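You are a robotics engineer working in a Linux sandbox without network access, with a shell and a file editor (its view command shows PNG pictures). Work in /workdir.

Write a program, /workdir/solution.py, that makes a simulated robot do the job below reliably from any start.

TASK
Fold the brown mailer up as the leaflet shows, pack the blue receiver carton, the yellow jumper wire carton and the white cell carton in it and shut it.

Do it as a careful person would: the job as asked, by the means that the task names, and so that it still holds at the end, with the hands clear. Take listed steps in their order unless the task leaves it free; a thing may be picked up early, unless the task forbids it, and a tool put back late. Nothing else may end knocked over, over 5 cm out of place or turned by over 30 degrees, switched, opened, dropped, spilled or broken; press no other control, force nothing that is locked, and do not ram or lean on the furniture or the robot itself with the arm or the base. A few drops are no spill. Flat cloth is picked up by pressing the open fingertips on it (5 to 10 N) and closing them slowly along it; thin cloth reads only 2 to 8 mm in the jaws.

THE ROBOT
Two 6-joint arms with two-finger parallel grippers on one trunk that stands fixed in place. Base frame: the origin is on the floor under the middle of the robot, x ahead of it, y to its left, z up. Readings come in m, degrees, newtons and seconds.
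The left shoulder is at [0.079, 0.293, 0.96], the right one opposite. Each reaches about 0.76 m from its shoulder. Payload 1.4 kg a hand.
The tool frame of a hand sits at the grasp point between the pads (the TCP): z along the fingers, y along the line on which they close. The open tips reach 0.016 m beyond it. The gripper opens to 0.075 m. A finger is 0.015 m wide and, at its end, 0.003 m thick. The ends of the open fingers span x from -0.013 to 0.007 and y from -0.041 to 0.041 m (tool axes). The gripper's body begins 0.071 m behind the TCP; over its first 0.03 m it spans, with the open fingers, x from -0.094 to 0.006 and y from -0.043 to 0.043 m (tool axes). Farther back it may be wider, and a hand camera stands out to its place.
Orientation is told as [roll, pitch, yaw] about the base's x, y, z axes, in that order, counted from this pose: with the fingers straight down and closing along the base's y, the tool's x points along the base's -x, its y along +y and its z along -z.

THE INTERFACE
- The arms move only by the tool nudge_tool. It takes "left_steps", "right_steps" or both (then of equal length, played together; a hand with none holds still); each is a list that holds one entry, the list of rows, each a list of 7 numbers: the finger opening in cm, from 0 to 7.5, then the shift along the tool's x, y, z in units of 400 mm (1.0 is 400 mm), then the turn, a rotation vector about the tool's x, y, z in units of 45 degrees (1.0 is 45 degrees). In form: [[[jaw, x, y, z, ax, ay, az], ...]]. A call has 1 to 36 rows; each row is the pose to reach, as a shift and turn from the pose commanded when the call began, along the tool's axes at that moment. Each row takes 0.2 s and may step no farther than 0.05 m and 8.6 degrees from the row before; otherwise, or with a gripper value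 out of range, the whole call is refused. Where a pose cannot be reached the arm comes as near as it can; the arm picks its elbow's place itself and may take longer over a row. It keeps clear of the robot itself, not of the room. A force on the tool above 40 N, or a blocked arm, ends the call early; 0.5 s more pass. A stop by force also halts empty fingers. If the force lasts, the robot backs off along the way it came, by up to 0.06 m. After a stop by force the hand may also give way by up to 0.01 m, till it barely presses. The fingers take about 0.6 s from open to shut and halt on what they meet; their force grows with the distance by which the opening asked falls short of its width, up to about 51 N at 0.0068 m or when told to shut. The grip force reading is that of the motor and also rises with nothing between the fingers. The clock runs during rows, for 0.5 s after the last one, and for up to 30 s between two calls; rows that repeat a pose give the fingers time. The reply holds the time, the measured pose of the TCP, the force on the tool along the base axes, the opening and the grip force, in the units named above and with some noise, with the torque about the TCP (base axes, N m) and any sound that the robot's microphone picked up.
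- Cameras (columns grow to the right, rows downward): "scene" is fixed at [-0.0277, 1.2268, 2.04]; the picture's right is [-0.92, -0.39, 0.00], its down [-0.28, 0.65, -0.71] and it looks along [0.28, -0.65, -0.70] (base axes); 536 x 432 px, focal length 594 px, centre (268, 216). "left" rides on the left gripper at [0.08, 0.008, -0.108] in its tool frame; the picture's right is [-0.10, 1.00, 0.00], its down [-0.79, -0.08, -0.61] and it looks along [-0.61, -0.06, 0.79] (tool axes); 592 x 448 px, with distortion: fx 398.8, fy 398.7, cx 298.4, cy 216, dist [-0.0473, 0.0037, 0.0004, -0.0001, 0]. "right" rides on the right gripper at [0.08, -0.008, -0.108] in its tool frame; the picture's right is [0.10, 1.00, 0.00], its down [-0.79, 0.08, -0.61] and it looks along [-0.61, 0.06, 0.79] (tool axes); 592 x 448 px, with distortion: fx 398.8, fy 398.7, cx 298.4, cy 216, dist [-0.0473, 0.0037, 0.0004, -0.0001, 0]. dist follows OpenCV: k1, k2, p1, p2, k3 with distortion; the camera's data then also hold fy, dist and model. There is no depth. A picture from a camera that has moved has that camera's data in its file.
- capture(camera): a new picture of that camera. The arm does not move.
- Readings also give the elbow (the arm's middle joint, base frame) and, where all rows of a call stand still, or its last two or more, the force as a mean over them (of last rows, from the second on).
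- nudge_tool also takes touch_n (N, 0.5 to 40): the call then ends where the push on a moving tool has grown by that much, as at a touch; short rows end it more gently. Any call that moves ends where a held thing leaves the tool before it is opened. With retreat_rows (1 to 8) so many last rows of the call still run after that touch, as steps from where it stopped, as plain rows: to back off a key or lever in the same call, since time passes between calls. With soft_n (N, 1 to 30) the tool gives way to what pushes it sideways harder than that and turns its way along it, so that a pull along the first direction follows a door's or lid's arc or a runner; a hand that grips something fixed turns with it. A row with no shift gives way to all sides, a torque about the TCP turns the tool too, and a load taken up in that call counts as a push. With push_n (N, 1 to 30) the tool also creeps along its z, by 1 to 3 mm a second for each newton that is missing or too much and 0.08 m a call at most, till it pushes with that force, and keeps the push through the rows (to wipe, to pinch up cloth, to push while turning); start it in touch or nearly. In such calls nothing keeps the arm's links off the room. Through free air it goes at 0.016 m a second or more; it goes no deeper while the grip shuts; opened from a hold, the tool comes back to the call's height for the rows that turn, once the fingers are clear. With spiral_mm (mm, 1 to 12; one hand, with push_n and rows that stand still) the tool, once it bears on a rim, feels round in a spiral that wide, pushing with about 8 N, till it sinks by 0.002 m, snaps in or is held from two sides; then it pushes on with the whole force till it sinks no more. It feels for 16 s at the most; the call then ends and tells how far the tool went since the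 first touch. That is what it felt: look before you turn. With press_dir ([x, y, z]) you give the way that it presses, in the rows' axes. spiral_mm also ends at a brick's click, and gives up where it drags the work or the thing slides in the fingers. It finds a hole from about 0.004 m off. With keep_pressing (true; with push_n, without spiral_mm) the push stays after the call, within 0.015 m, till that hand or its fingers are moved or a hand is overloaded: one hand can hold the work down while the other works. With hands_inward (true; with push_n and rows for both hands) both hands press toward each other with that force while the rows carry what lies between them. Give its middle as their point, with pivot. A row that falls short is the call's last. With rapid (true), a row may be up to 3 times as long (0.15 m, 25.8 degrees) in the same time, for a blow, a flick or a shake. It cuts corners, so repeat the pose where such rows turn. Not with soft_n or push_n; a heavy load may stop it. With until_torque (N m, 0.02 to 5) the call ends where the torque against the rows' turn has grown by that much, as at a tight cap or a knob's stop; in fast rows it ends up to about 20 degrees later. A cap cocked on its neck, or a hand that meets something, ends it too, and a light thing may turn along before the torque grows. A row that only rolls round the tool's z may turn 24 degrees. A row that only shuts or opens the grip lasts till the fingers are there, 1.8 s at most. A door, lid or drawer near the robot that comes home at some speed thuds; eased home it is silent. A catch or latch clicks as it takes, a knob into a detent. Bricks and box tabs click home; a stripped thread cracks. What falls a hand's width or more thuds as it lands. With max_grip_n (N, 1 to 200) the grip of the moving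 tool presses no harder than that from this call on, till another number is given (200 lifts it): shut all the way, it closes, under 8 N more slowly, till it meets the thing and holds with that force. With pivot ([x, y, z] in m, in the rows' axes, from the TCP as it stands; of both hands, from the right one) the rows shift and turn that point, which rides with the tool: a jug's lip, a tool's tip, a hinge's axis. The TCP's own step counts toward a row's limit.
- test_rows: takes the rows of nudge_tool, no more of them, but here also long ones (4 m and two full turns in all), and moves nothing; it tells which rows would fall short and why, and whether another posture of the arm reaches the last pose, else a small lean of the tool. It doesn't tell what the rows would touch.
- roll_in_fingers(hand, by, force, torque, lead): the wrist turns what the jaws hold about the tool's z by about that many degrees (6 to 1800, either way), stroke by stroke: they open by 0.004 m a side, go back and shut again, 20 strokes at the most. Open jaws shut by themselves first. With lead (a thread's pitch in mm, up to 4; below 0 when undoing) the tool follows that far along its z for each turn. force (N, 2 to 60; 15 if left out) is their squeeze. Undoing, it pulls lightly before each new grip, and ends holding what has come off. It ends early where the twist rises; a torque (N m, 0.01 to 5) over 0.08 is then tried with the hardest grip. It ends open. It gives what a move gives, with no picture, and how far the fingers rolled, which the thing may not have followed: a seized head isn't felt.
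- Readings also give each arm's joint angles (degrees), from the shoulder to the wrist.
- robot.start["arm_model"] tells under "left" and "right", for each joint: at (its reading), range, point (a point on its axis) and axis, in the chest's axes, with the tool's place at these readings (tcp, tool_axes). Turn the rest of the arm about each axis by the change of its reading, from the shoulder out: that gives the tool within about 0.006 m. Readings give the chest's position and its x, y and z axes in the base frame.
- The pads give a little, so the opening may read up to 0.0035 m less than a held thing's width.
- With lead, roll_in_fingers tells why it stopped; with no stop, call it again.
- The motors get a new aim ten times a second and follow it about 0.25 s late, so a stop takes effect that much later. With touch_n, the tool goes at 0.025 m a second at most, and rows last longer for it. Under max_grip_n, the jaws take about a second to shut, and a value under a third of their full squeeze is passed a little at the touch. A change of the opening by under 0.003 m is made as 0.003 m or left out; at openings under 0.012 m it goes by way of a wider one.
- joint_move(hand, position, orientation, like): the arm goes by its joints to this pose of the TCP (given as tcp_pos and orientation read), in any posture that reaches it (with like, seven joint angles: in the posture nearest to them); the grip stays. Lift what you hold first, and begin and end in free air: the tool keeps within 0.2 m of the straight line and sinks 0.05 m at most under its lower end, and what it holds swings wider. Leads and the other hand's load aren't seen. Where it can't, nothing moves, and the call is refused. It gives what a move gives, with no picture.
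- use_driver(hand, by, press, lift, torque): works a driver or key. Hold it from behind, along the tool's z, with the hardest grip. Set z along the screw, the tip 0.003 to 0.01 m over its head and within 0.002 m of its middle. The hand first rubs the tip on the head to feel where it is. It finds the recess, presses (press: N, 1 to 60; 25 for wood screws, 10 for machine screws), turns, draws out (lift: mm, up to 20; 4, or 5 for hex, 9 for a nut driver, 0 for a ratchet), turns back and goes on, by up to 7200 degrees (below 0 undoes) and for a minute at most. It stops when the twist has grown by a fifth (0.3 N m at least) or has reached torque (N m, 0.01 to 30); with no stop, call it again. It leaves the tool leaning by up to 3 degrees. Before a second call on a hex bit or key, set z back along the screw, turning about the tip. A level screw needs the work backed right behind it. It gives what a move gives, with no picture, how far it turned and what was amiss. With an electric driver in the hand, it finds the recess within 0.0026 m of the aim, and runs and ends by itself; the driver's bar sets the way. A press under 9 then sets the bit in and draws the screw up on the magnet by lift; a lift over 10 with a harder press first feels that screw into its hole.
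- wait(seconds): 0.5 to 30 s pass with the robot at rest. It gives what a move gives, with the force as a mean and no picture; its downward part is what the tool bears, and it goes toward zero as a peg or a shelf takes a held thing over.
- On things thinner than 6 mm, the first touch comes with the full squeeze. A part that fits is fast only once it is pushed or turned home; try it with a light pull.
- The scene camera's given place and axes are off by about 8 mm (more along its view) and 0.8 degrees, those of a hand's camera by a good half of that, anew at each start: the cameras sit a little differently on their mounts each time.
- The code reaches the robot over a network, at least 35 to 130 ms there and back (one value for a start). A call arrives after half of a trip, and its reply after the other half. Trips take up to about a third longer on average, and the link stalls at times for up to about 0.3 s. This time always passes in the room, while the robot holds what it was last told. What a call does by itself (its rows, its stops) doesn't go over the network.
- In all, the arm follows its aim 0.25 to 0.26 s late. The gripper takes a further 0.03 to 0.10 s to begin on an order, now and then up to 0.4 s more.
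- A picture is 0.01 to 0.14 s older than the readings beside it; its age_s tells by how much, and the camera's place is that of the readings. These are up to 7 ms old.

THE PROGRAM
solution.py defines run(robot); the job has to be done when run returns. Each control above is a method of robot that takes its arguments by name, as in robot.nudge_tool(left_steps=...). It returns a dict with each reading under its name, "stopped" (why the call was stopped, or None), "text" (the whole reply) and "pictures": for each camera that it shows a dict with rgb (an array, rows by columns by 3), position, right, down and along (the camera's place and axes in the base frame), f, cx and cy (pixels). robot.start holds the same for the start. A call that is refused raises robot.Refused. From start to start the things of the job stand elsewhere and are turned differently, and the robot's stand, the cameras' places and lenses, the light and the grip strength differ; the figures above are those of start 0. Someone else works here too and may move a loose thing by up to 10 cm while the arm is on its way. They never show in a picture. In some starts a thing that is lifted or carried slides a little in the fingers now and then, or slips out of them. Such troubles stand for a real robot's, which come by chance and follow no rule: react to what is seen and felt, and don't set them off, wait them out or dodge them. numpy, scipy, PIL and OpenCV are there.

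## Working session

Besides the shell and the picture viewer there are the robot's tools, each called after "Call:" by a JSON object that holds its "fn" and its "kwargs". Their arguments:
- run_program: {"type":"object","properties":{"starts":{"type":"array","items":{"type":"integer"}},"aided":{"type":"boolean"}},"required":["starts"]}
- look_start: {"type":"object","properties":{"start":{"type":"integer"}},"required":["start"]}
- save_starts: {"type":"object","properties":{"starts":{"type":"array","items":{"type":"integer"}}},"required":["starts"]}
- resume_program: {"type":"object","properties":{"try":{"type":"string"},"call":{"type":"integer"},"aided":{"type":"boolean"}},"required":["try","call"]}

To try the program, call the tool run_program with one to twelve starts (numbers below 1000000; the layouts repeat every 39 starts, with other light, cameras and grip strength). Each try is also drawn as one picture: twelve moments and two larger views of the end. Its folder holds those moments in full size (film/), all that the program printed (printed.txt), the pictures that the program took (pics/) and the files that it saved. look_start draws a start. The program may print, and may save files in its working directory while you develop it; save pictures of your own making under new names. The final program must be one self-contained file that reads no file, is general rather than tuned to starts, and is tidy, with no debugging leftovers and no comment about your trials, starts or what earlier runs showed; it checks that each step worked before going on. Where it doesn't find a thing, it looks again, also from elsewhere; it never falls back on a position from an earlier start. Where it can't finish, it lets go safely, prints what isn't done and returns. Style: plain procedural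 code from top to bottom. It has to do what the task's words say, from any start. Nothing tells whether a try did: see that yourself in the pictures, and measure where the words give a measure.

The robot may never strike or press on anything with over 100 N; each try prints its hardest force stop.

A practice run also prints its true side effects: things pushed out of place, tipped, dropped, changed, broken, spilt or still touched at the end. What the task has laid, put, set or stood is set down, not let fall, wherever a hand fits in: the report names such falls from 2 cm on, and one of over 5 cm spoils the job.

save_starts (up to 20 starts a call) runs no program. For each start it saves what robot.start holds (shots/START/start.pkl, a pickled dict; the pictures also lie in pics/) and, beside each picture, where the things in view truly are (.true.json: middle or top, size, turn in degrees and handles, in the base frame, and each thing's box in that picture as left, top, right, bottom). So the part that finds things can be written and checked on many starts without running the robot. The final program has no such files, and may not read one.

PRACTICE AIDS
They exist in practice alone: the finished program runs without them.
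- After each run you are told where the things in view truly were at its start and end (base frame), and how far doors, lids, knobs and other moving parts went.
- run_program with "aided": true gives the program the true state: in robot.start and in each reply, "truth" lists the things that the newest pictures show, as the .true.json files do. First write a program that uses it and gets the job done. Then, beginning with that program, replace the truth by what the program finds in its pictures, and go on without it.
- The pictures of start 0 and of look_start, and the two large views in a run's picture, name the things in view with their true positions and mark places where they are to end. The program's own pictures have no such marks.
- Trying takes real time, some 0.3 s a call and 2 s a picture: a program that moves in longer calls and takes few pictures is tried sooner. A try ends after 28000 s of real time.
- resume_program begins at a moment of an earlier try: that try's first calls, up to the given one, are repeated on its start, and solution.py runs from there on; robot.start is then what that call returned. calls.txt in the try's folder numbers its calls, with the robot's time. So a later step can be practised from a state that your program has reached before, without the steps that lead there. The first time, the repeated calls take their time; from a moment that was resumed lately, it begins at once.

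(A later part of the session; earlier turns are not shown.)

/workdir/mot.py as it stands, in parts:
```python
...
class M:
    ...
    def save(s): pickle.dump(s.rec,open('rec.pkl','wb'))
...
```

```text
truly, at the end (base frame, m): brown mailer middle [0.438, 0.146, 0.741], turned -89.0 degrees; brown mailer left wall top middle [0.436, 0.233, 0.805], turned to 84.9 degrees (shut 90.0, open 0.0); brown mailer left outer wall middle [0.435, 0.237, 0.773], turned to 89.6 degrees (shut 90.0, open 0.0); brown mailer left inner wall middle [0.436, 0.229, 0.774], turned to 94.4 degrees (shut 90.0, open 0.0); brown mailer left lid wing middle [0.437, 0.225, 0.779], turned to 90.6 degrees (shut 90.0, open 0.0); brown mailer front wall middle [0.383, 0.144, 0.773], turned to 89.4 degrees (shut 90.0, open 0.0); brown mailer tuck flap middle [0.386, 0.144, 0.772], turned to 88.2 degrees (shut 90.0, open 0.0); brown mailer lid middle [0.438, 0.146, 0.802], turned to 91.4 degrees (shut 90.0, open 0.0); steel parts dish middle [0.18, -0.62, 0.781], turned 180.0 degrees; brown mailer back wall middle [0.491, 0.147, 0.773], turned to 91.0 degrees (shut 90.0, open 0.0); brown mailer right wall top middle [0.44, 0.058, 0.805], turned to 80.9 degrees (shut 90.0, open 0.0); top left desk drawer middle [0.051, -0.406, 0.618], slid to 0.0 (shut 0.0, open 0.33); brown mailer right inner wall middle [0.44, 0.062, 0.775], turned to 98.3 degrees (shut 90.0, open 0.0); brown mailer right outer wall middle [0.44, 0.055, 0.773], turned to 89.6 degrees (shut 90.0, open 0.0); parts scale middle [-0.03, -0.65, 0.769], turned 180.0 degrees
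truly, parts that move: brown mailer front wall turns from 90 (shut) to 0 (open) degrees: -0 at the start, -0 to 138.3 on the way, 89.4 at the end; brown mailer right inner wall turns from 90 (shut) to 0 (open) degrees: 0 at the start, 0 to 109.8 on the way, 98.3 at the end; brown mailer left front ear turns from 90 (shut) to 0 (open) degrees: -0 at the start, -6.9 to 146.2 on the way, 89.5 at the end; brown mailer right wall top turns from 90 (shut) to 0 (open) degrees: 0 at the start, -0.1 to 98.2 on the way, 80.9 at the end; brown mailer right front ear turns from 90 (shut) to 0 (open) degrees: -0 at the start, -6.9 to 146 on the way, 89.5 at the end; brown mailer left outer wall turns from 90 (shut) to 0 (open) degrees: -0 at the start, -0.1 to 90.4 on the way, 89.6 at the end; brown mailer right outer wall turns from 90 (shut) to 0 (open) degrees: -0 at the start, -1.1 to 90.4 on the way, 89.6 at the end; brown mailer back wall turns from 90 (shut) to 0 (open) degrees: -0 at the start, -0.1 to 146.8 on the way, 91 at the end
The mailer is folded, packed and shut.

start 493: the program ran to its end; ended at 1842 s after 820 calls; force stops 0; side effects: none; picture: runs/150_start493/film.png
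truly, at the start (base frame, m): brown mailer middle [0.307, 0.201, 0.741], turned -85.0 degrees; blue receiver carton middle [0.212, -0.045, 0.748], turned -111.0 degrees; brown mailer inside top [0.311, 0.201, 0.743], turned -85.0 degrees; yellow jumper wire carton middle [0.466, -0.095, 0.748], turned -65.0 degrees; white cell carton middle [0.333, -0.093, 0.749], turned 0.0 degrees; brown mailer right inner wall middle [0.324, 0.01, 0.741], turned to 0.0 degrees (shut 90.0, open 0.0); brown mailer right wall top middle [0.321, 0.044, 0.741], turned to 0.0 degrees (shut 90.0, open 0.0); brown mailer right front ear middle [0.233, 0.082, 0.741], turned to -0.0 degrees (shut 90.0, open 0.0); brown mailer right outer wall middle [0.318, 0.078, 0.741], turned to -0.0 degrees (shut 90.0, open 0.0); brown mailer front wall middle [0.222, 0.193, 0.741], turned to 0.0 degrees (shut 90.0, open 0.0); brown mailer right back ear middle [0.4, 0.097, 0.741], turned to 0.0 degrees (shut 90.0, open 0.0); brown mailer back wall middle [0.392, 0.208, 0.741], turned to -0.0 degrees (shut 90.0, open 0.0); brown mailer left front ear middle [0.214, 0.304, 0.741], turned to -0.0 degrees (shut 90.0, open 0.0); brown mailer left outer wall middle [0.296, 0.323, 0.741], turned to -0.0 degrees (shut 90.0, open 0.0); brown mailer left back ear middle [0.381, 0.319, 0.741], turned to 0.0 degrees (shut 90.0, open 0.0); brown mailer left wall top middle [0.293, 0.357, 0.741], turned to 0.0 degrees (shut 90.0, open 0.0)
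truly, at the end (base frame, m): brown mailer middle [0.436, 0.151, 0.741], turned -87.0 degrees; brown mailer left wall top middle [0.432, 0.239, 0.804], turned to 91.9 degrees (shut 90.0, open 0.0); brown mailer left outer wall middle [0.431, 0.242, 0.773], turned to 89.6 degrees (shut 90.0, open 0.0); brown mailer left lid wing middle [0.433, 0.231, 0.779], turned to 90.2 degrees (shut 90.0, open 0.0); brown mailer front wall middle [0.382, 0.148, 0.773], turned to 89.4 degrees (shut 90.0, open 0.0); brown mailer tuck flap middle [0.385, 0.149, 0.772], turned to 88.2 degrees (shut 90.0, open 0.0); brown mailer lid middle [0.437, 0.151, 0.802], turned to 91.4 degrees (shut 90.0, open 0.0); brown mailer back wall middle [0.49, 0.154, 0.773], turned to 91.0 degrees (shut 90.0, open 0.0); wing nut middle [0.03, -0.602, 0.784], turned 180.0 degrees; brown mailer right wall top middle [0.441, 0.064, 0.805], turned to 81.0 degrees (shut 90.0, open 0.0); steel parts dish middle [0.03, -0.62, 0.781], turned 180.0 degrees; brown mailer right inner wall middle [0.441, 0.068, 0.775], turned to 98.3 degrees (shut 90.0, open 0.0); brown mailer right outer wall middle [0.441, 0.061, 0.773], turned to 89.6 degrees (shut 90.0, open 0.0); nut middle [0.01, -0.64, 0.778], turned -140.0 degrees
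truly, parts that move: brown mailer right inner wall turns from 90 (shut) to 0 (open) degrees: 0 at the start, 0 to 110 on the way, 98.3 at the end; brown mailer right wall top turns from 90 (shut) to 0 (open) degrees: 0 at the start, -0.1 to 98.9 on the way, 81 at the end; brown mailer right front ear turns from 90 (shut) to 0 (open) degrees: -0 at the start, -1 to 150.2 on the way, 89.5 at the end; brown mailer right outer wall turns from 90 (shut) to 0 (open) degrees: -0 at the start, -0 to 90.4 on the way, 89.6 at the end; brown mailer front wall turns from 90 (shut) to 0 (open) degrees: 0 at the start, 0 to 140 on the way, 89.4 at the end; brown mailer right back ear turns from 90 (shut) to 0 (open) degrees: 0 at the start, -32.8 to 165.4 on the way, 89.6 at the end; brown mailer back wall turns from 90 (shut) to 0 (open) degrees: -0 at the start, -0 to 148.1 on the way, 91 at the end; brown mailer left front ear turns from 90 (shut) to 0 (open) degrees: -0 at the start, -10.4 to 149.7 on the way, 89.5 at the end
The mailer is folded, packed and shut.

start 494: the program ran to its end; ended at 1863 s after 835 calls; force stops 0; side effects: none; picture: runs/150_start494/film.png
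truly, at the start (base frame, m): brown mailer middle [0.362, 0.183, 0.741], turned -62.0 degrees; blue receiver carton middle [0.549, -0.139, 0.748], turned -88.0 degrees; brown mailer inside top [0.366, 0.185, 0.743], turned -62.0 degrees; yellow jumper wire carton middle [0.331, -0.04, 0.748], turned 100.0 degrees; white cell carton middle [0.395, -0.124, 0.749], turned 104.0 degrees; brown mailer front wall middle [0.287, 0.143, 0.741], turned to 0.0 degrees (shut 90.0, open 0.0); brown mailer back wall middle [0.437, 0.224, 0.741], turned to -0.0 degrees (shut 90.0, open 0.0); brown mailer left outer wall middle [0.304, 0.291, 0.741], turned to -0.0 degrees (shut 90.0, open 0.0); brown mailer left front ear middle [0.235, 0.241, 0.741], turned to -0.0 degrees (shut 90.0, open 0.0); brown mailer right outer wall middle [0.42, 0.075, 0.741], turned to -0.0 degrees (shut 90.0, open 0.0); brown mailer right front ear middle [0.341, 0.045, 0.741], turned to -0.0 degrees (shut 90.0, open 0.0); brown mailer left back ear middle [0.383, 0.321, 0.741], turned to 0.0 degrees (shut 90.0, open 0.0); brown mailer left wall top middle [0.287, 0.322, 0.741], turned to 0.0 degrees (shut 90.0, open 0.0); brown mailer right back ear middle [0.489, 0.125, 0.741], turned to 0.0 degrees (shut 90.0, open 0.0); brown mailer right wall top middle [0.437, 0.045, 0.741], turned to 0.0 degrees (shut 90.0, open 0.0); brown mailer lid middle [0.511, 0.264, 0.741], turned to -0.0 degrees (shut 90.0, open 0.0)
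truly, at the end (base frame, m): brown mailer left wall top middle [0.438, 0.237, 0.804], turned to 91.9 degrees (shut 90.0, open 0.0); brown mailer left outer wall middle [0.438, 0.241, 0.773], turned to 89.6 degrees (shut 90.0, open 0.0); brown mailer left lid wing middle [0.439, 0.23, 0.779], turned to 89.0 degrees (shut 90.0, open 0.0); brown mailer front wall middle [0.386, 0.148, 0.773], turned to 89.4 degrees (shut 90.0, open 0.0); brown mailer tuck flap middle [0.389, 0.148, 0.772], turned to 88.1 degrees (shut 90.0, open 0.0); brown mailer lid middle [0.44, 0.15, 0.802], turned to 91.4 degrees (shut 90.0, open 0.0); brown mailer back wall middle [0.493, 0.151, 0.773], turned to 91.0 degrees (shut 90.0, open 0.0); brown mailer right wall top middle [0.442, 0.062, 0.805], turned to 85.4 degrees (shut 90.0, open 0.0); brown mailer right inner wall middle [0.442, 0.066, 0.774], turned to 93.9 degrees (shut 90.0, open 0.0); brown mailer right outer wall middle [0.442, 0.059, 0.773], turned to 89.6 degrees (shut 90.0, open 0.0)
truly, parts that move: brown mailer front wall turns from 90 (shut) to 0 (open) degrees: 0 at the start, 0 to 138.6 on the way, 89.4 at the end; brown mailer back wall turns from 90 (shut) to 0 (open) degrees: -0 at the start, -0.1 to 147.2 on the way, 91 at the end; brown mailer left outer wall turns from 90 (shut) to 0 (open) degrees: -0 at the start, -0 to 90.4 on the way, 89.6 at the end; brown mailer left front ear turns from 90 (shut) to 0 (open) degrees: -0 at the start, -7.6 to 149.7 on the way, 89.5 at the end; brown mailer right outer wall turns from 90 (shut) to 0 (open) degrees: -0 at the start, -0 to 90.4 on the way, 89.6 at the end; brown mailer right front ear turns from 90 (shut) to 0 (open) degrees: -0 at the start, -7.6 to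 151.5 on the way, 89.5 at the end; brown mailer left back ear turns from 90 (shut) to 0 (open) degrees: 0 at the start, -28.3 to 149.8 on the way, 89.5 at the end; brown mailer left wall top turns from 90 (shut) to 0 (open) degrees: 0 at the start, 0 to 99.2 on the way, 91.9 at the end
The mailer is folded, packed and shut.

start 495: the program ran to its end; ended at 1699 s after 771 calls; force stops 0; side effects: none; picture: runs/150_start495/film.png
truly, at the start (base frame, m): brown mailer middle [0.393, 0.112, 0.741], turned -105.0 degrees; blue receiver carton middle [0.307, -0.191, 0.748], turned 139.0 degrees; brown mailer inside top [0.397, 0.111, 0.743], turned -105.0 degrees; yellow jumper wire carton middle [0.616, -0.177, 0.748], turned 140.0 degrees; white cell carton middle [0.508, -0.129, 0.749], turned 57.0 degrees; brown mailer front wall middle [0.311, 0.134, 0.741], turned to 0.0 degrees (shut 90.0, open 0.0); brown mailer right front ear middle [0.283, 0.026, 0.741], turned to -0.0 degrees (shut 90.0, open 0.0); brown mailer right outer wall middle [0.362, -0.007, 0.741], turned to -0.0 degrees (shut 90.0, open 0.0); brown mailer right wall top middle [0.353, -0.04, 0.741], turned to 0.0 degrees (shut 90.0, open 0.0); brown mailer back wall middle [0.476, 0.09, 0.741], turned to -0.0 degrees (shut 90.0, open 0.0); brown mailer right inner wall middle [0.344, -0.073, 0.741], turned to 0.0 degrees (shut 90.0, open 0.0); brown mailer right back ear middle [0.446, -0.017, 0.741], turned to 0.0 degrees (shut 90.0, open 0.0); brown mailer left front ear middle [0.34, 0.241, 0.741], turned to -0.0 degrees (shut 90.0, open 0.0); brown mailer left outer wall middle [0.425, 0.23, 0.741], turned to -0.0 degrees (shut 90.0, open 0.0); wing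 nut middle [0.13, -0.702, 0.784], turned 180.0 degrees; brown mailer left wall top middle [0.433, 0.264, 0.741], turned to 0.0 degrees (shut 90.0, open 0.0)
truly, at the end (base frame, m): brown mailer middle [0.435, 0.149, 0.741], turned -88.0 degrees; brown mailer left wall top middle [0.432, 0.237, 0.805], turned to 90.4 degrees (shut 90.0, open 0.0); brown mailer left outer wall middle [0.432, 0.24, 0.773], turned to 89.6 degrees (shut 90.0, open 0.0); brown mailer left lid wing middle [0.434, 0.229, 0.779], turned to 89.7 degrees (shut 90.0, open 0.0); brown mailer front wall middle [0.38, 0.148, 0.773], turned to 89.4 degrees (shut 90.0, open 0.0); brown mailer tuck flap middle [0.383, 0.148, 0.772], turned to 88.2 degrees (shut 90.0, open 0.0); brown mailer lid middle [0.435, 0.149, 0.802], turned to 91.4 degrees (shut 90.0, open 0.0); brown mailer back wall middle [0.488, 0.151, 0.773], turned to 91.0 degrees (shut 90.0, open 0.0); brown mailer right wall top middle [0.437, 0.062, 0.805], turned to 87.3 degrees (shut 90.0, open 0.0); brown mailer right inner wall middle [0.437, 0.066, 0.774], turned to 92.1 degrees (shut 90.0, open 0.0); brown mailer right outer wall middle [0.437, 0.058, 0.773], turned to 89.6 degrees (shut 90.0, open 0.0); wing nut middle [0.13, -0.702, 0.784], turned 180.0 degrees; steel parts dish middle [0.13, -0.72, 0.781], turned 180.0 degrees; top left desk drawer middle [0.001, -0.506, 0.618], slid to 0.0 (shut 0.0, open 0.33)
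truly, parts that move: brown mailer front wall turns from 90 (shut) to 0 (open) degrees: 0 at the start, 0 to 138 on the way, 89.4 at the end; brown mailer right front ear turns from 90 (shut) to 0 (open) degrees: -0 at the start, -1.1 to 150.5 on the way, 89.5 at the end; brown mailer right outer wall turns from 90 (shut) to 0 (open) degrees: -0 at the start, -0 to 90.4 on the way, 89.6 at the end; brown mailer right wall top turns from 90 (shut) to 0 (open) degrees: 0 at the start, -0.1 to 97.9 on the way, 87.3 at the end; brown mailer back wall turns from 90 (shut) to 0 (open) degrees: -0 at the start, -0 to 147.2 on the way, 91 at the end; brown mailer right inner wall turns from 90 (shut) to 0 (open) degrees: 0 at the start, 0 to 98 on the way, 92.1 at the end; brown mailer right back ear turns from 90 (shut) to 0 (open) degrees: 0 at the start, -28.5 to 157.5 on the way, 89.6 at the end; brown mailer left front ear turns from 90 (shut) to 0 (open) degrees: -0 at the start, -6.3 to 152.3 on the way, 89.5 at the end
The mailer is folded, packed and shut.

start 496: the program ran to its end; ended at 1783 s after 781 calls; force stops 0; side effects: none; picture: runs/150_start496/film.png
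truly, at the start (base frame, m): brown mailer middle [0.477, 0.227, 0.741], turned 14.0 degrees; blue receiver carton middle [0.289, -0.175, 0.748], turned -139.0 degrees; brown mailer inside top [0.476, 0.231, 0.743], turned 14.0 degrees; yellow jumper wire carton middle [0.594, -0.069, 0.748], turned -173.0 degrees; white cell carton middle [0.529, -0.056, 0.749], turned -164.0 degrees; brown mailer left outer wall middle [0.358, 0.197, 0.741], turned to -0.0 degrees (shut 90.0, open 0.0); brown mailer left wall top middle [0.324, 0.189, 0.741], turned to 0.0 degrees (shut 90.0, open 0.0); brown mailer left back ear middle [0.349, 0.282, 0.741], turned to 0.0 degrees (shut 90.0, open 0.0); brown mailer left inner wall middle [0.291, 0.181, 0.741], turned to 0.0 degrees (shut 90.0, open 0.0); brown mailer left front ear middle [0.389, 0.118, 0.741], turned to -0.0 degrees (shut 90.0, open 0.0); brown mailer back wall middle [0.457, 0.31, 0.741], turned to -0.0 degrees (shut 90.0, open 0.0); brown mailer left lid wing middle [0.337, 0.367, 0.741], turned to 0.0 degrees (shut 90.0, open 0.0); brown mailer front wall middle [0.498, 0.144, 0.741], turned to 0.0 degrees (shut 90.0, open 0.0); brown mailer lid middle [0.436, 0.391, 0.741], turned to -0.0 degrees (shut 90.0, open 0.0); brown mailer right back ear middle [0.565, 0.335, 0.741], turned to 0.0 degrees (shut 90.0, open 0.0); brown mailer right outer wall middle [0.596, 0.256, 0.741], turned to -0.0 degrees (shut 90.0, open 0.0)
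truly, at the end (base frame, m): brown mailer middle [0.436, 0.152, 0.741], turned -88.0 degrees; brown mailer left wall top middle [0.433, 0.24, 0.804], turned to 92.0 degrees (shut 90.0, open 0.0); brown mailer left outer wall middle [0.433, 0.243, 0.773], turned to 89.6 degrees (shut 90.0, open 0.0); brown mailer left lid wing middle [0.434, 0.232, 0.779], turned to 91.0 degrees (shut 90.0, open 0.0); brown mailer left inner wall middle [0.433, 0.236, 0.773], turned to 87.3 degrees (shut 90.0, open 0.0); brown mailer front wall middle [0.382, 0.15, 0.773], turned to 89.4 degrees (shut 90.0, open 0.0); brown mailer tuck flap middle [0.385, 0.15, 0.772], turned to 88.2 degrees (shut 90.0, open 0.0); brown mailer lid middle [0.437, 0.152, 0.802], turned to 91.4 degrees (shut 90.0, open 0.0); brown mailer back wall middle [0.49, 0.155, 0.773], turned to 91.0 degrees (shut 90.0, open 0.0); brown mailer right wall top middle [0.44, 0.065, 0.805], turned to 80.7 degrees (shut 90.0, open 0.0); brown mailer right inner wall middle [0.44, 0.069, 0.775], turned to 98.6 degrees (shut 90.0, open 0.0); brown mailer right outer wall middle [0.44, 0.061, 0.773], turned to 89.6 degrees (shut 90.0, open 0.0); top left desk drawer middle [0.001, -0.406, 0.618], slid to 0.0 (shut 0.0, open 0.33)
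truly, parts that move: brown mailer left outer wall turns from 90 (shut) to 0 (open) degrees: -0 at the start, -0 to 90.4 on the way, 89.6 at the end; brown mailer left wall top turns from 90 (shut) to 0 (open) degrees: 0 at the start, 0 to 98.6 on the way, 92 at the end; brown mailer left back ear turns from 90 (shut) to 0 (open) degrees: 0 at the start, -27.9 to 149.5 on the way, 89.5 at the end; brown mailer left inner wall turns from 90 (shut) to 0 (open) degrees: 0 at the start, 0 to 108.9 on the way, 87.3 at the end; brown mailer left front ear turns from 90 (shut) to 0 (open) degrees: -0 at the start, -6.3 to 145.9 on the way, 89.5 at the end; brown mailer back wall turns from 90 (shut) to 0 (open) degrees: -0 at the start, -0 to 146.9 on the way, 91 at the end; brown mailer left lid wing turns from 90 (shut) to 0 (open) degrees: 0 at the start, -0.4 to 152.2 on the way, 91 at the end; brown mailer front wall turns from 90 (shut) to 0 (open) degrees: 0 at the start, 0 to 137.9 on the way, 89.4 at the end
The mailer is folded, packed and shut.

start 497: the program ran to its end; ended at 1875 s after 831 calls; force stops 0; side effects: none; picture: runs/150_start497/film.png
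truly, at the start (base frame, m): brown mailer middle [0.444, 0.202, 0.741], turned 136.0 degrees; blue receiver carton middle [0.327, -0.177, 0.748], turned -70.0 degrees; brown mailer inside top [0.442, 0.199, 0.743], turned 136.0 degrees; yellow jumper wire carton middle [0.407, -0.099, 0.748], turned 5.0 degrees; white cell carton middle [0.527, -0.062, 0.749], turned -151.0 degrees; brown mailer back wall middle [0.385, 0.14, 0.741], turned to -0.0 degrees (shut 90.0, open 0.0); brown mailer right back ear middle [0.306, 0.218, 0.741], turned to 0.0 degrees (shut 90.0, open 0.0); brown mailer right outer wall middle [0.356, 0.287, 0.741], turned to -0.0 degrees (shut 90.0, open 0.0); brown mailer lid middle [0.327, 0.079, 0.741], turned to -0.0 degrees (shut 90.0, open 0.0); brown mailer right wall top middle [0.33, 0.311, 0.741], turned to 0.0 degrees (shut 90.0, open 0.0); brown mailer right lid wing middle [0.253, 0.15, 0.741], turned to 0.0 degrees (shut 90.0, open 0.0); brown mailer tuck flap middle [0.272, 0.021, 0.741], turned to -0.0 degrees (shut 90.0, open 0.0); brown mailer front wall middle [0.503, 0.264, 0.741], turned to 0.0 degrees (shut 90.0, open 0.0); brown mailer left lid wing middle [0.401, 0.008, 0.741], turned to 0.0 degrees (shut 90.0, open 0.0); brown mailer right front ear middle [0.422, 0.34, 0.741], turned to -0.0 degrees (shut 90.0, open 0.0); brown mailer left back ear middle [0.467, 0.064, 0.741], turned to 0.0 degrees (shut 90.0, open 0.0)
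truly, at the end (base frame, m): brown mailer middle [0.438, 0.152, 0.741], turned -89.0 degrees; brown mailer left wall top middle [0.436, 0.239, 0.805], turned to 89.8 degrees (shut 90.0, open 0.0); brown mailer left outer wall middle [0.436, 0.243, 0.773], turned to 89.6 degrees (shut 90.0, open 0.0); brown mailer left lid wing middle [0.438, 0.231, 0.779], turned to 90.4 degrees (shut 90.0, open 0.0); brown mailer left inner wall middle [0.436, 0.236, 0.774], turned to 89.6 degrees (shut 90.0, open 0.0); brown mailer front wall middle [0.384, 0.151, 0.773], turned to 89.4 degrees (shut 90.0, open 0.0); brown mailer tuck flap middle [0.387, 0.151, 0.772], turned to 88.2 degrees (shut 90.0, open 0.0); brown mailer lid middle [0.439, 0.152, 0.802], turned to 91.4 degrees (shut 90.0, open 0.0); brown mailer back wall middle [0.492, 0.153, 0.773], turned to 91.0 degrees (shut 90.0, open 0.0); brown mailer right wall top middle [0.44, 0.064, 0.805], turned to 80.7 degrees (shut 90.0, open 0.0); brown mailer right inner wall middle [0.44, 0.068, 0.775], turned to 98.6 degrees (shut 90.0, open 0.0); brown mailer right outer wall middle [0.44, 0.061, 0.773], turned to 89.6 degrees (shut 90.0, open 0.0); top left desk drawer middle [0.001, -0.406, 0.618], slid to 0.0 (shut 0.0, open 0.33)
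truly, parts that move: brown mailer back wall turns from 90 (shut) to 0 (open) degrees: -0 at the start, -0.1 to 147.2 on the way, 91 at the end; brown mailer right back ear turns from 90 (shut) to 0 (open) degrees: 0 at the start, -28.5 to 159.8 on the way, 89.7 at the end; brown mailer right outer wall turns from 90 (shut) to 0 (open) degrees: -0 at the start, -0 to 90.4 on the way, 89.6 at the end; brown mailer lid turns from 90 (shut) to 0 (open) degrees: -0 at the start, -4 to 91.5 on the way, 91.4 at the end; brown mailer right wall top turns from 90 (shut) to 0 (open) degrees: 0 at the start, 0 to 98.1 on the way, 80.7 at the end; brown mailer right lid wing turns from 90 (shut) to 0 (open) degrees: 0 at the start, -0.6 to 151.8 on the way, 90.6 at the end; brown mailer tuck flap turns from 90 (shut) to 0 (open) degrees: -0 at the start, -0 to 123.1 on the way, 88.2 at the end; brown mailer front wall turns from 90 (shut) to 0 (open) degrees: 0 at the start, 0 to 138.1 on the way, 89.4 at the end
The mailer is folded, packed and shut.

start 498: the program ran to its end; ended at 1810 s after 809 calls; force stops 0; side effects: none; picture: runs/150_start498/film.png
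truly, at the start (base frame, m): brown mailer middle [0.408, 0.075, 0.741], turned 24.0 degrees; blue receiver carton middle [0.527, -0.198, 0.748], turned 123.0 degrees; brown mailer inside top [0.406, 0.079, 0.743], turned 24.0 degrees; yellow jumper wire carton middle [0.37, -0.195, 0.748], turned 71.0 degrees; white cell carton middle [0.524, -0.108, 0.749], turned -141.0 degrees; brown mailer left back ear middle [0.272, 0.107, 0.741], turned to 0.0 degrees (shut 90.0, open 0.0); brown mailer left outer wall middle [0.296, 0.026, 0.741], turned to -0.0 degrees (shut 90.0, open 0.0); brown mailer left wall top middle [0.264, 0.012, 0.741], turned to -0.0 degrees (shut 90.0, open 0.0); brown mailer left inner wall middle [0.233, -0.002, 0.741], turned to 0.0 degrees (shut 90.0, open 0.0); brown mailer left lid wing middle [0.246, 0.189, 0.741], turned to 0.0 degrees (shut 90.0, open 0.0); brown mailer back wall middle [0.374, 0.154, 0.741], turned to -0.0 degrees (shut 90.0, open 0.0); brown mailer left front ear middle [0.34, -0.047, 0.741], turned to -0.0 degrees (shut 90.0, open 0.0); brown mailer lid middle [0.34, 0.23, 0.741], turned to -0.0 degrees (shut 90.0, open 0.0); brown mailer front wall middle [0.442, -0.003, 0.741], turned to 0.0 degrees (shut 90.0, open 0.0); brown mailer tuck flap middle [0.307, 0.304, 0.741], turned to 0.0 degrees (shut 90.0, open 0.0); brown mailer right back ear middle [0.476, 0.197, 0.741], turned to 0.0 degrees (shut 90.0, open 0.0)
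truly, at the end (base frame, m): brown mailer middle [0.436, 0.152, 0.741], turned -87.0 degrees; brown mailer left wall top middle [0.431, 0.24, 0.805], turned to 87.8 degrees (shut 90.0, open 0.0); brown mailer left outer wall middle [0.431, 0.243, 0.773], turned to 89.6 degrees (shut 90.0, open 0.0); brown mailer left lid wing middle [0.433, 0.231, 0.779], turned to 92.2 degrees (shut 90.0, open 0.0); brown mailer front wall middle [0.382, 0.15, 0.773], turned to 89.4 degrees (shut 90.0, open 0.0); brown mailer tuck flap middle [0.385, 0.15, 0.772], turned to 88.2 degrees (shut 90.0, open 0.0); brown mailer lid middle [0.437, 0.152, 0.802], turned to 91.4 degrees (shut 90.0, open 0.0); brown mailer back wall middle [0.489, 0.155, 0.773], turned to 91.0 degrees (shut 90.0, open 0.0); brown mailer right wall top middle [0.441, 0.065, 0.805], turned to 81.8 degrees (shut 90.0, open 0.0); brown mailer right inner wall middle [0.441, 0.069, 0.774], turned to 97.7 degrees (shut 90.0, open 0.0); brown mailer right outer wall middle [0.441, 0.062, 0.773], turned to 89.6 degrees (shut 90.0, open 0.0); wing nut middle [0.08, -0.702, 0.784], turned 180.0 degrees; orange t-shirt middle [0.485, 0.65, 0.742], its own corners (two of the hem, then the upper outer ends) [[0.242, 0.8, 0.742], [0.265, 0.468, 0.742], [0.617, 0.406, 0.743], [0.582, 0.91, 0.743]], the middle of its top edge [0.687, 0.664, 0.742], 100% lying open; steel parts dish middle [0.08, -0.72, 0.781], turned 180.0 degrees
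truly, parts that move: brown mailer left back ear turns from 90 (shut) to 0 (open) degrees: 0 at the start, -29.8 to 155.8 on the way, 89.5 at the end; brown mailer left outer wall turns from 90 (shut) to 0 (open) degrees: -0 at the start, -0 to 90.4 on the way, 89.6 at the end; brown mailer left wall top turns from 90 (shut) to 0 (open) degrees: -0 at the start, -0.1 to 99.3 on the way, 87.8 at the end; brown mailer left inner wall turns from 90 (shut) to 0 (open) degrees: 0 at the start, 0 to 107.2 on the way, 91.6 at the end; brown mailer left lid wing turns from 90 (shut) to 0 (open) degrees: 0 at the start, -1.4 to 154.1 on the way, 92.2 at the end; brown mailer back wall turns from 90 (shut) to 0 (open) degrees: -0 at the start, -0 to 147.5 on the way, 91 at the end; brown mailer left front ear turns from 90 (shut) to 0 (open) degrees: -0 at the start, -7 to 144.4 on the way, 89.5 at the end; brown mailer lid turns from 90 (shut) to 0 (open) degrees: -0 at the start, -4.1 to 91.5 on the way, 91.4 at the end
The mailer is folded, packed and shut.
```

```bash
cd /workdir; ls runs/150_start488 runs/150_start488/film; ls runs/150_start488/pics | tail -30 | tr '\n' ' '; for s in $(seq 487 498); do echo $s $(ls runs/150_start$s/pics | grep -c png) $(cat runs/150_start$s/printed.txt); done; head -5 runs/150_start488/calls.txt | cut -c1-200; cat mont.py
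```

```text
runs/150_start488:
calls.txt
film
film.png
pics
printed.txt
solution.py

runs/150_start488/film:
00_0s.png
01_163s.png
02_448s.png
03_861s.png
04_1282s.png
05_1485s.png
06_1792s.png
07_1974s.png
08_2227s.png
09_2411s.png
10_2464s.png
11_2567s.png
898_scene.json 898_scene.png 901_right.json 901_right.png 902_scene.json 902_scene.png 903_right.json 903_right.png 906_right.json 906_right.png 933_right.json 933_right.png 934_scene.json 934_scene.png 935_right.json 935_right.png 952_right.json 952_right.png 953_scene.json 953_scene.png 954_right.json 954_right.png 972_left.json 972_left.png 973_scene.json 973_scene.png 977_right.json 977_right.png 998_right.json 998_right.png 487 116 The mailer is folded, packed and shut.
488 166 The mailer is folded, packed and shut.
489 131 The mailer is folded, packed and shut.
490 119 The mailer is folded, packed and shut.
491 128 The mailer is folded, packed and shut.
492 116 The mailer is folded, packed and shut.
493 125 The mailer is folded, packed and shut.
494 124 The mailer is folded, packed and shut.
495 119 The mailer is folded, packed and shut.
496 116 The mailer is folded, packed and shut.
497 126 The mailer is folded, packed and shut.
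498 126 The mailer is folded, packed and shut.
1 0.8 s joint_move
2 1.7 s joint_move
3 4.0 s nudge_tool
4 4.2 s capture
5 4.3 s capture
import sys,glob
from PIL import Image,ImageDraw
def mont(files,out,cols=4,sc=0.75,rot=False):
    ims=[Image.open(f).convert('RGB') for f in files]
    w=int(max(i.width for i in ims)*sc);h=int(max(i.height for i in ims)*sc)
    rows=(len(ims)+cols-1)//cols
    W=Image.new('RGB',(w*min(cols,len(ims)),h*rows))
    for k,(i,f) in enumerate(zip(ims,files)):
        i=i.resize((int(i.width*sc),int(i.height*sc)),Image.LANCZOS)
        ImageDraw.Draw(i).text((3,3),f.split('/')[-1][:-4],fill=(255,255,0))
        W.paste(i,((k%cols)*w,(k//cols)*h))
    W.save(out)
if __name__=='__main__':
    mont(sys.argv[3:],'/workdir/v/a.png',int(sys.argv[1]),float(sys.argv[2]))
```

View /workdir/runs/150_start488/film.png

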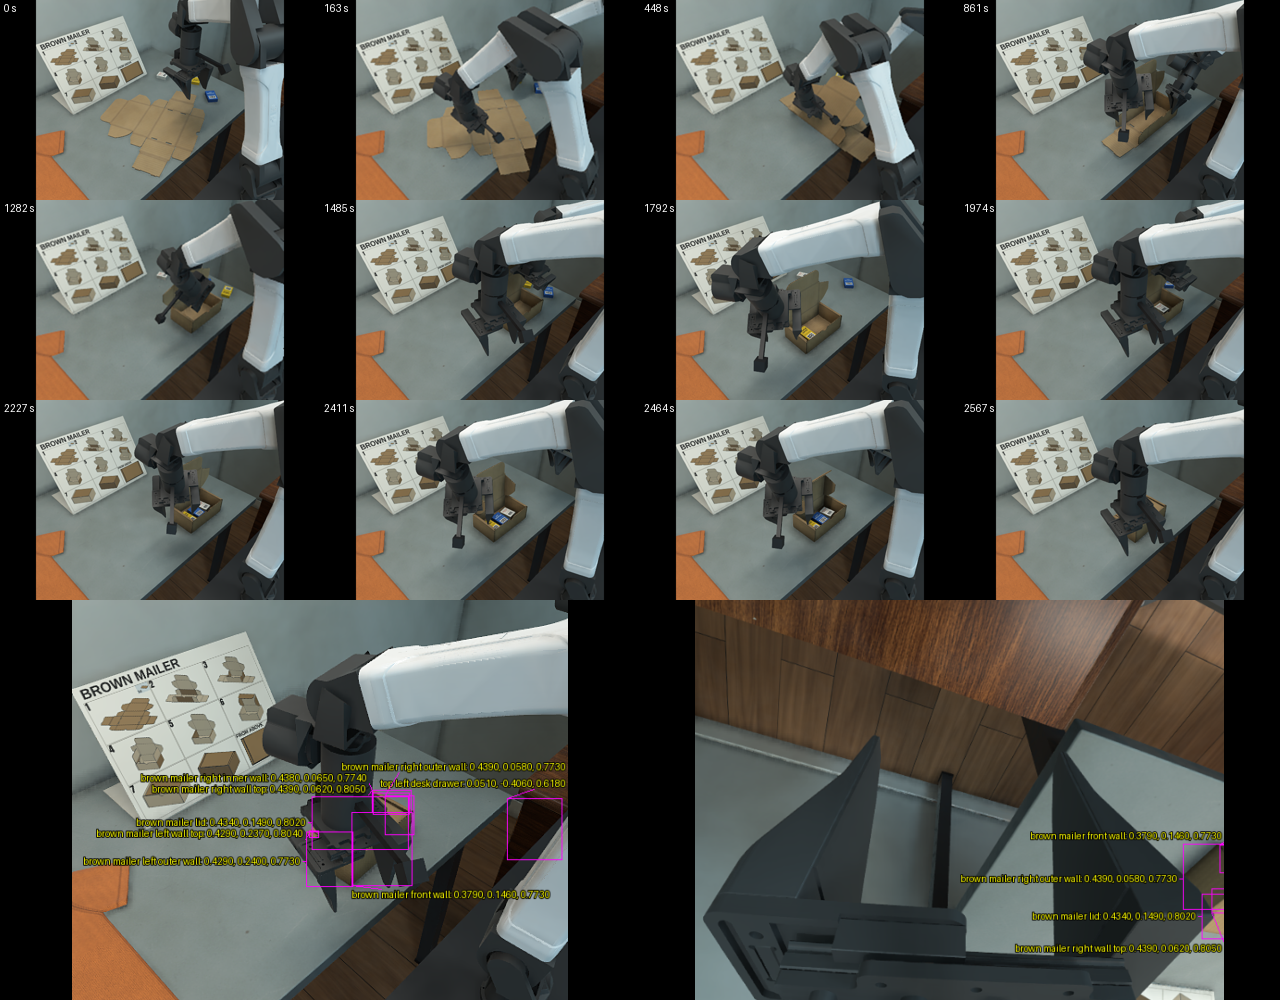

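```bash
cd /workdir && python3 - <<'EOF'
import glob,os
from PIL import Image,ImageDraw
W=Image.new('RGB',(6*296,4*224))
for k,s in enumerate(range(487,499)):
    fs=sorted(glob.glob(f'runs/150_start{s}/pics/*_left.png'),key=lambda f:int(os.path.basename(f).split('_')[0]))
    for j,f in enumerate(fs[-2:]):
        i=Image.open(f).convert('RGB').crop((100,0,470,280)).resize((296,224),Image.LANCZOS); ImageDraw.Draw(i).text((3,3),f'{s} {os.path.basename(f)}',fill=(255,255,0))
        W.paste(i,(((k%3)*2+j)*296,(k//3)*224))
W.save('v/a.png')
EOF
ls runs/150_start488/pics/*.png | xargs -n1 basename | sort -n | tr '\n' ' ' | sed 's/.png//g; s/_scene/s/g; s/_right/r/g; s/_left/l/g'; echo; ls runs/150_start487/pics/*.png | xargs -n1 basename | sort -n | tr '\n' ' ' | sed 's/.png//g; s/_scene/s/g; s/_right/r/g; s/_left/l/g'
```

```text
000l 000r 000s 004s 005l 006r 009l 012l 015l 018l 021l 025r 027r 030r 033r 035r 038s 041r 045r 049r 054r 072r 077r 091r 102r 103s 114r 115s 120l 122l 125l 127l 131r 133r 135r 138r 140s 186l 187s 222r 223s 238l 239s 251r 252s 274r 275s 298r 299s 310r 311s 320r 321s 367r 368s 380l 381s 405l 406s 430l 431s 444l 445s 486l 487s 504l 505s 508r 509s 510r 526l 527s 532r 544r 548r 563r 567r 579r 597l 598s 601r 602s 603r 622l 623s 628r 642r 646r 659r 663r 678r 692l 693s 696r 697s 698r 714l 715s 720r 733r 737r 751r 755r 769r 788l 789s 792r 793s 794r 797r 829r 830s 831r 847l 848s 853r 866r 870r 883r 897l 898s 901r 902s 903r 906r 933r 934s 935r 952r 953s 954r 972l 973s 977r 998r 1012l 1013s 1016r 1017s 1018r 1022r 1047r 1048s 1049r 1052l 1053s 1068r 1069s 1093r 1094s 1099l 1100s 1114l 1115s 1137l 1138s 1143l 1144s 1152r 1153s 1169r 1170s 1176l 1177s 1210l 1211s 
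000l 000r 000s 004s 005l 006r 009l 012l 014l 017l 020l 027r 030r 033r 037r 040r 042s 045r 049r 053r 058r 075r 087r 088s 093l 095l 098l 100l 104r 107r 109r 111r 114s 162l 163s 199r 200s 214l 215s 224r 225s 249r 250s 274r 275s 286r 287s 297r 298s 310r 311s 360r 361s 370l 371s 395l 396s 420l 421s 434l 435s 472l 473s 487l 488s 491r 492s 493r 496r 525r 526s 527r 532r 546r 566l 567s 572r 585r 605l 606s 609r 610s 611r 614r 643r 644s 645r 660r 661s 662r 665r 686r 687s 688r 691l 692s 706r 707s 729r 730s 735l 736s 745l 746s 769l 770s 775l 776s 784r 785s 798r 799s 807l 808s 841l 842s 
```

View /workdir/v/a.png

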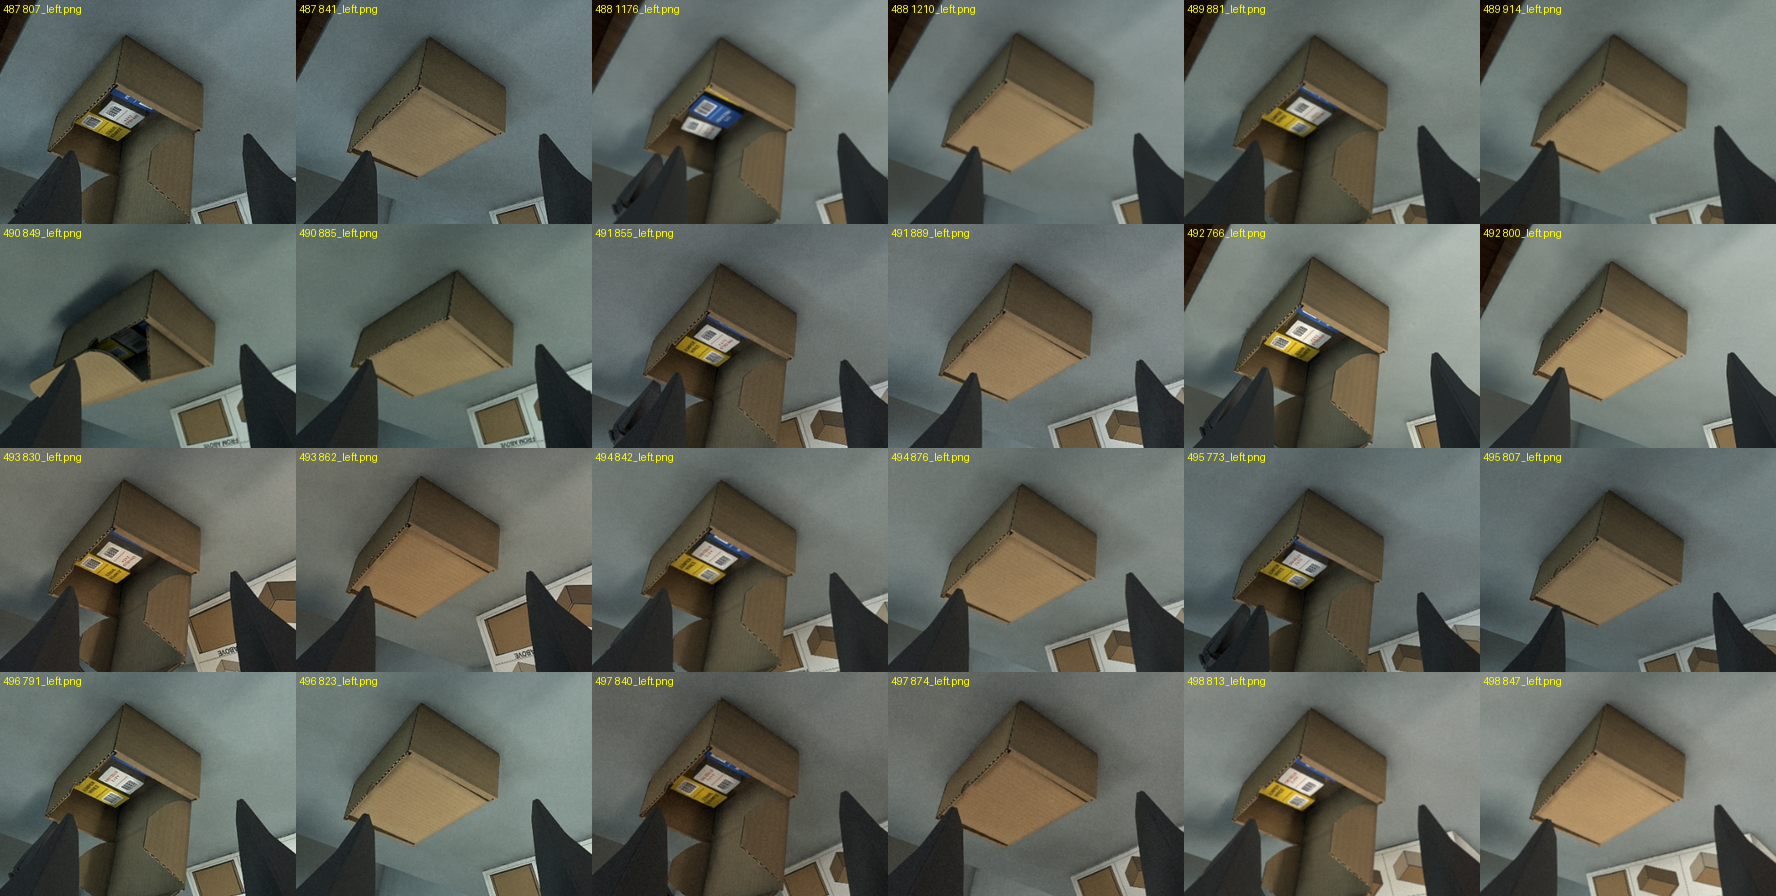

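```bash
cd /workdir && P=runs/150_start488/pics; python3 mont.py 6 0.5 $(for n in 532 544 548 563 567 579 601 603 628 642 646 659 663 678 696 698 720 733 737 751 755 769 792 794 797 831 853 866 870 883 901 903 906 935 952 977; do ls $P/$(printf %03d $n)_right.png; done); cp v/a.png v/b.png; ls runs/150_start490/pics/*.png | xargs -n1 basename | sort -n | tail -14 | tr '\n' ' '; python3 mont.py 4 0.7 $(ls runs/150_start490/pics/*.png | sort -V | tail -12); grep -n "^def pack" -B2 -A75 src/f_pack.py | head -220
```

```text
776_left.png 777_scene.png 783_right.png 784_scene.png 797_right.png 798_scene.png 806_left.png 807_scene.png 840_left.png 841_scene.png 849_left.png 850_scene.png 885_left.png 886_scene.png 426-
427-
428:def pack():
429-    """Lays two cartons side by side on the mailer's floor, pushes them apart and lays the third between them."""
430-    unsure, spreads = None, 2
431-    for _ in range(30):
432-        try:
433-            if not world["carrying"]:
434-                move_mailer(*PACKING_PLACE)
435-                look_inside(unsure)
436-                unsure, left = None, [name for name in CARTONS if name in world["cartons"]]
437-                if any(front_end(name) < -0.046 for name in world["packed"]):
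438-                    move_back(min(world["packed"], key=front_end))
439-                elif not left:
440-                    return travel_round("right", park_pose("right"), 0.075)
441-                elif len(left) == 1 and free_spot(left[0])[1] < 0.001 and spreads:
442-                    spreads -= 1
443-                    make_room(left[0])
444-                elif not fetch(left):
445-                    turn_carton(left)
446-            if world["carrying"]:
447-                unsure = world["carrying"]
448-                set_down(unsure)
449-        except Hindered:
450-            log("HINDERED pack", sys.exc_info()[1])
451-            if world["carrying"] and not in_hand():
452-                unsure, world["carrying"] = world["carrying"], None
453-            withdraw()
454-            stand_by("right", "left")
455-            look("left")
456-    raise Unfinished("the cartons can't all be laid in the mailer")
```

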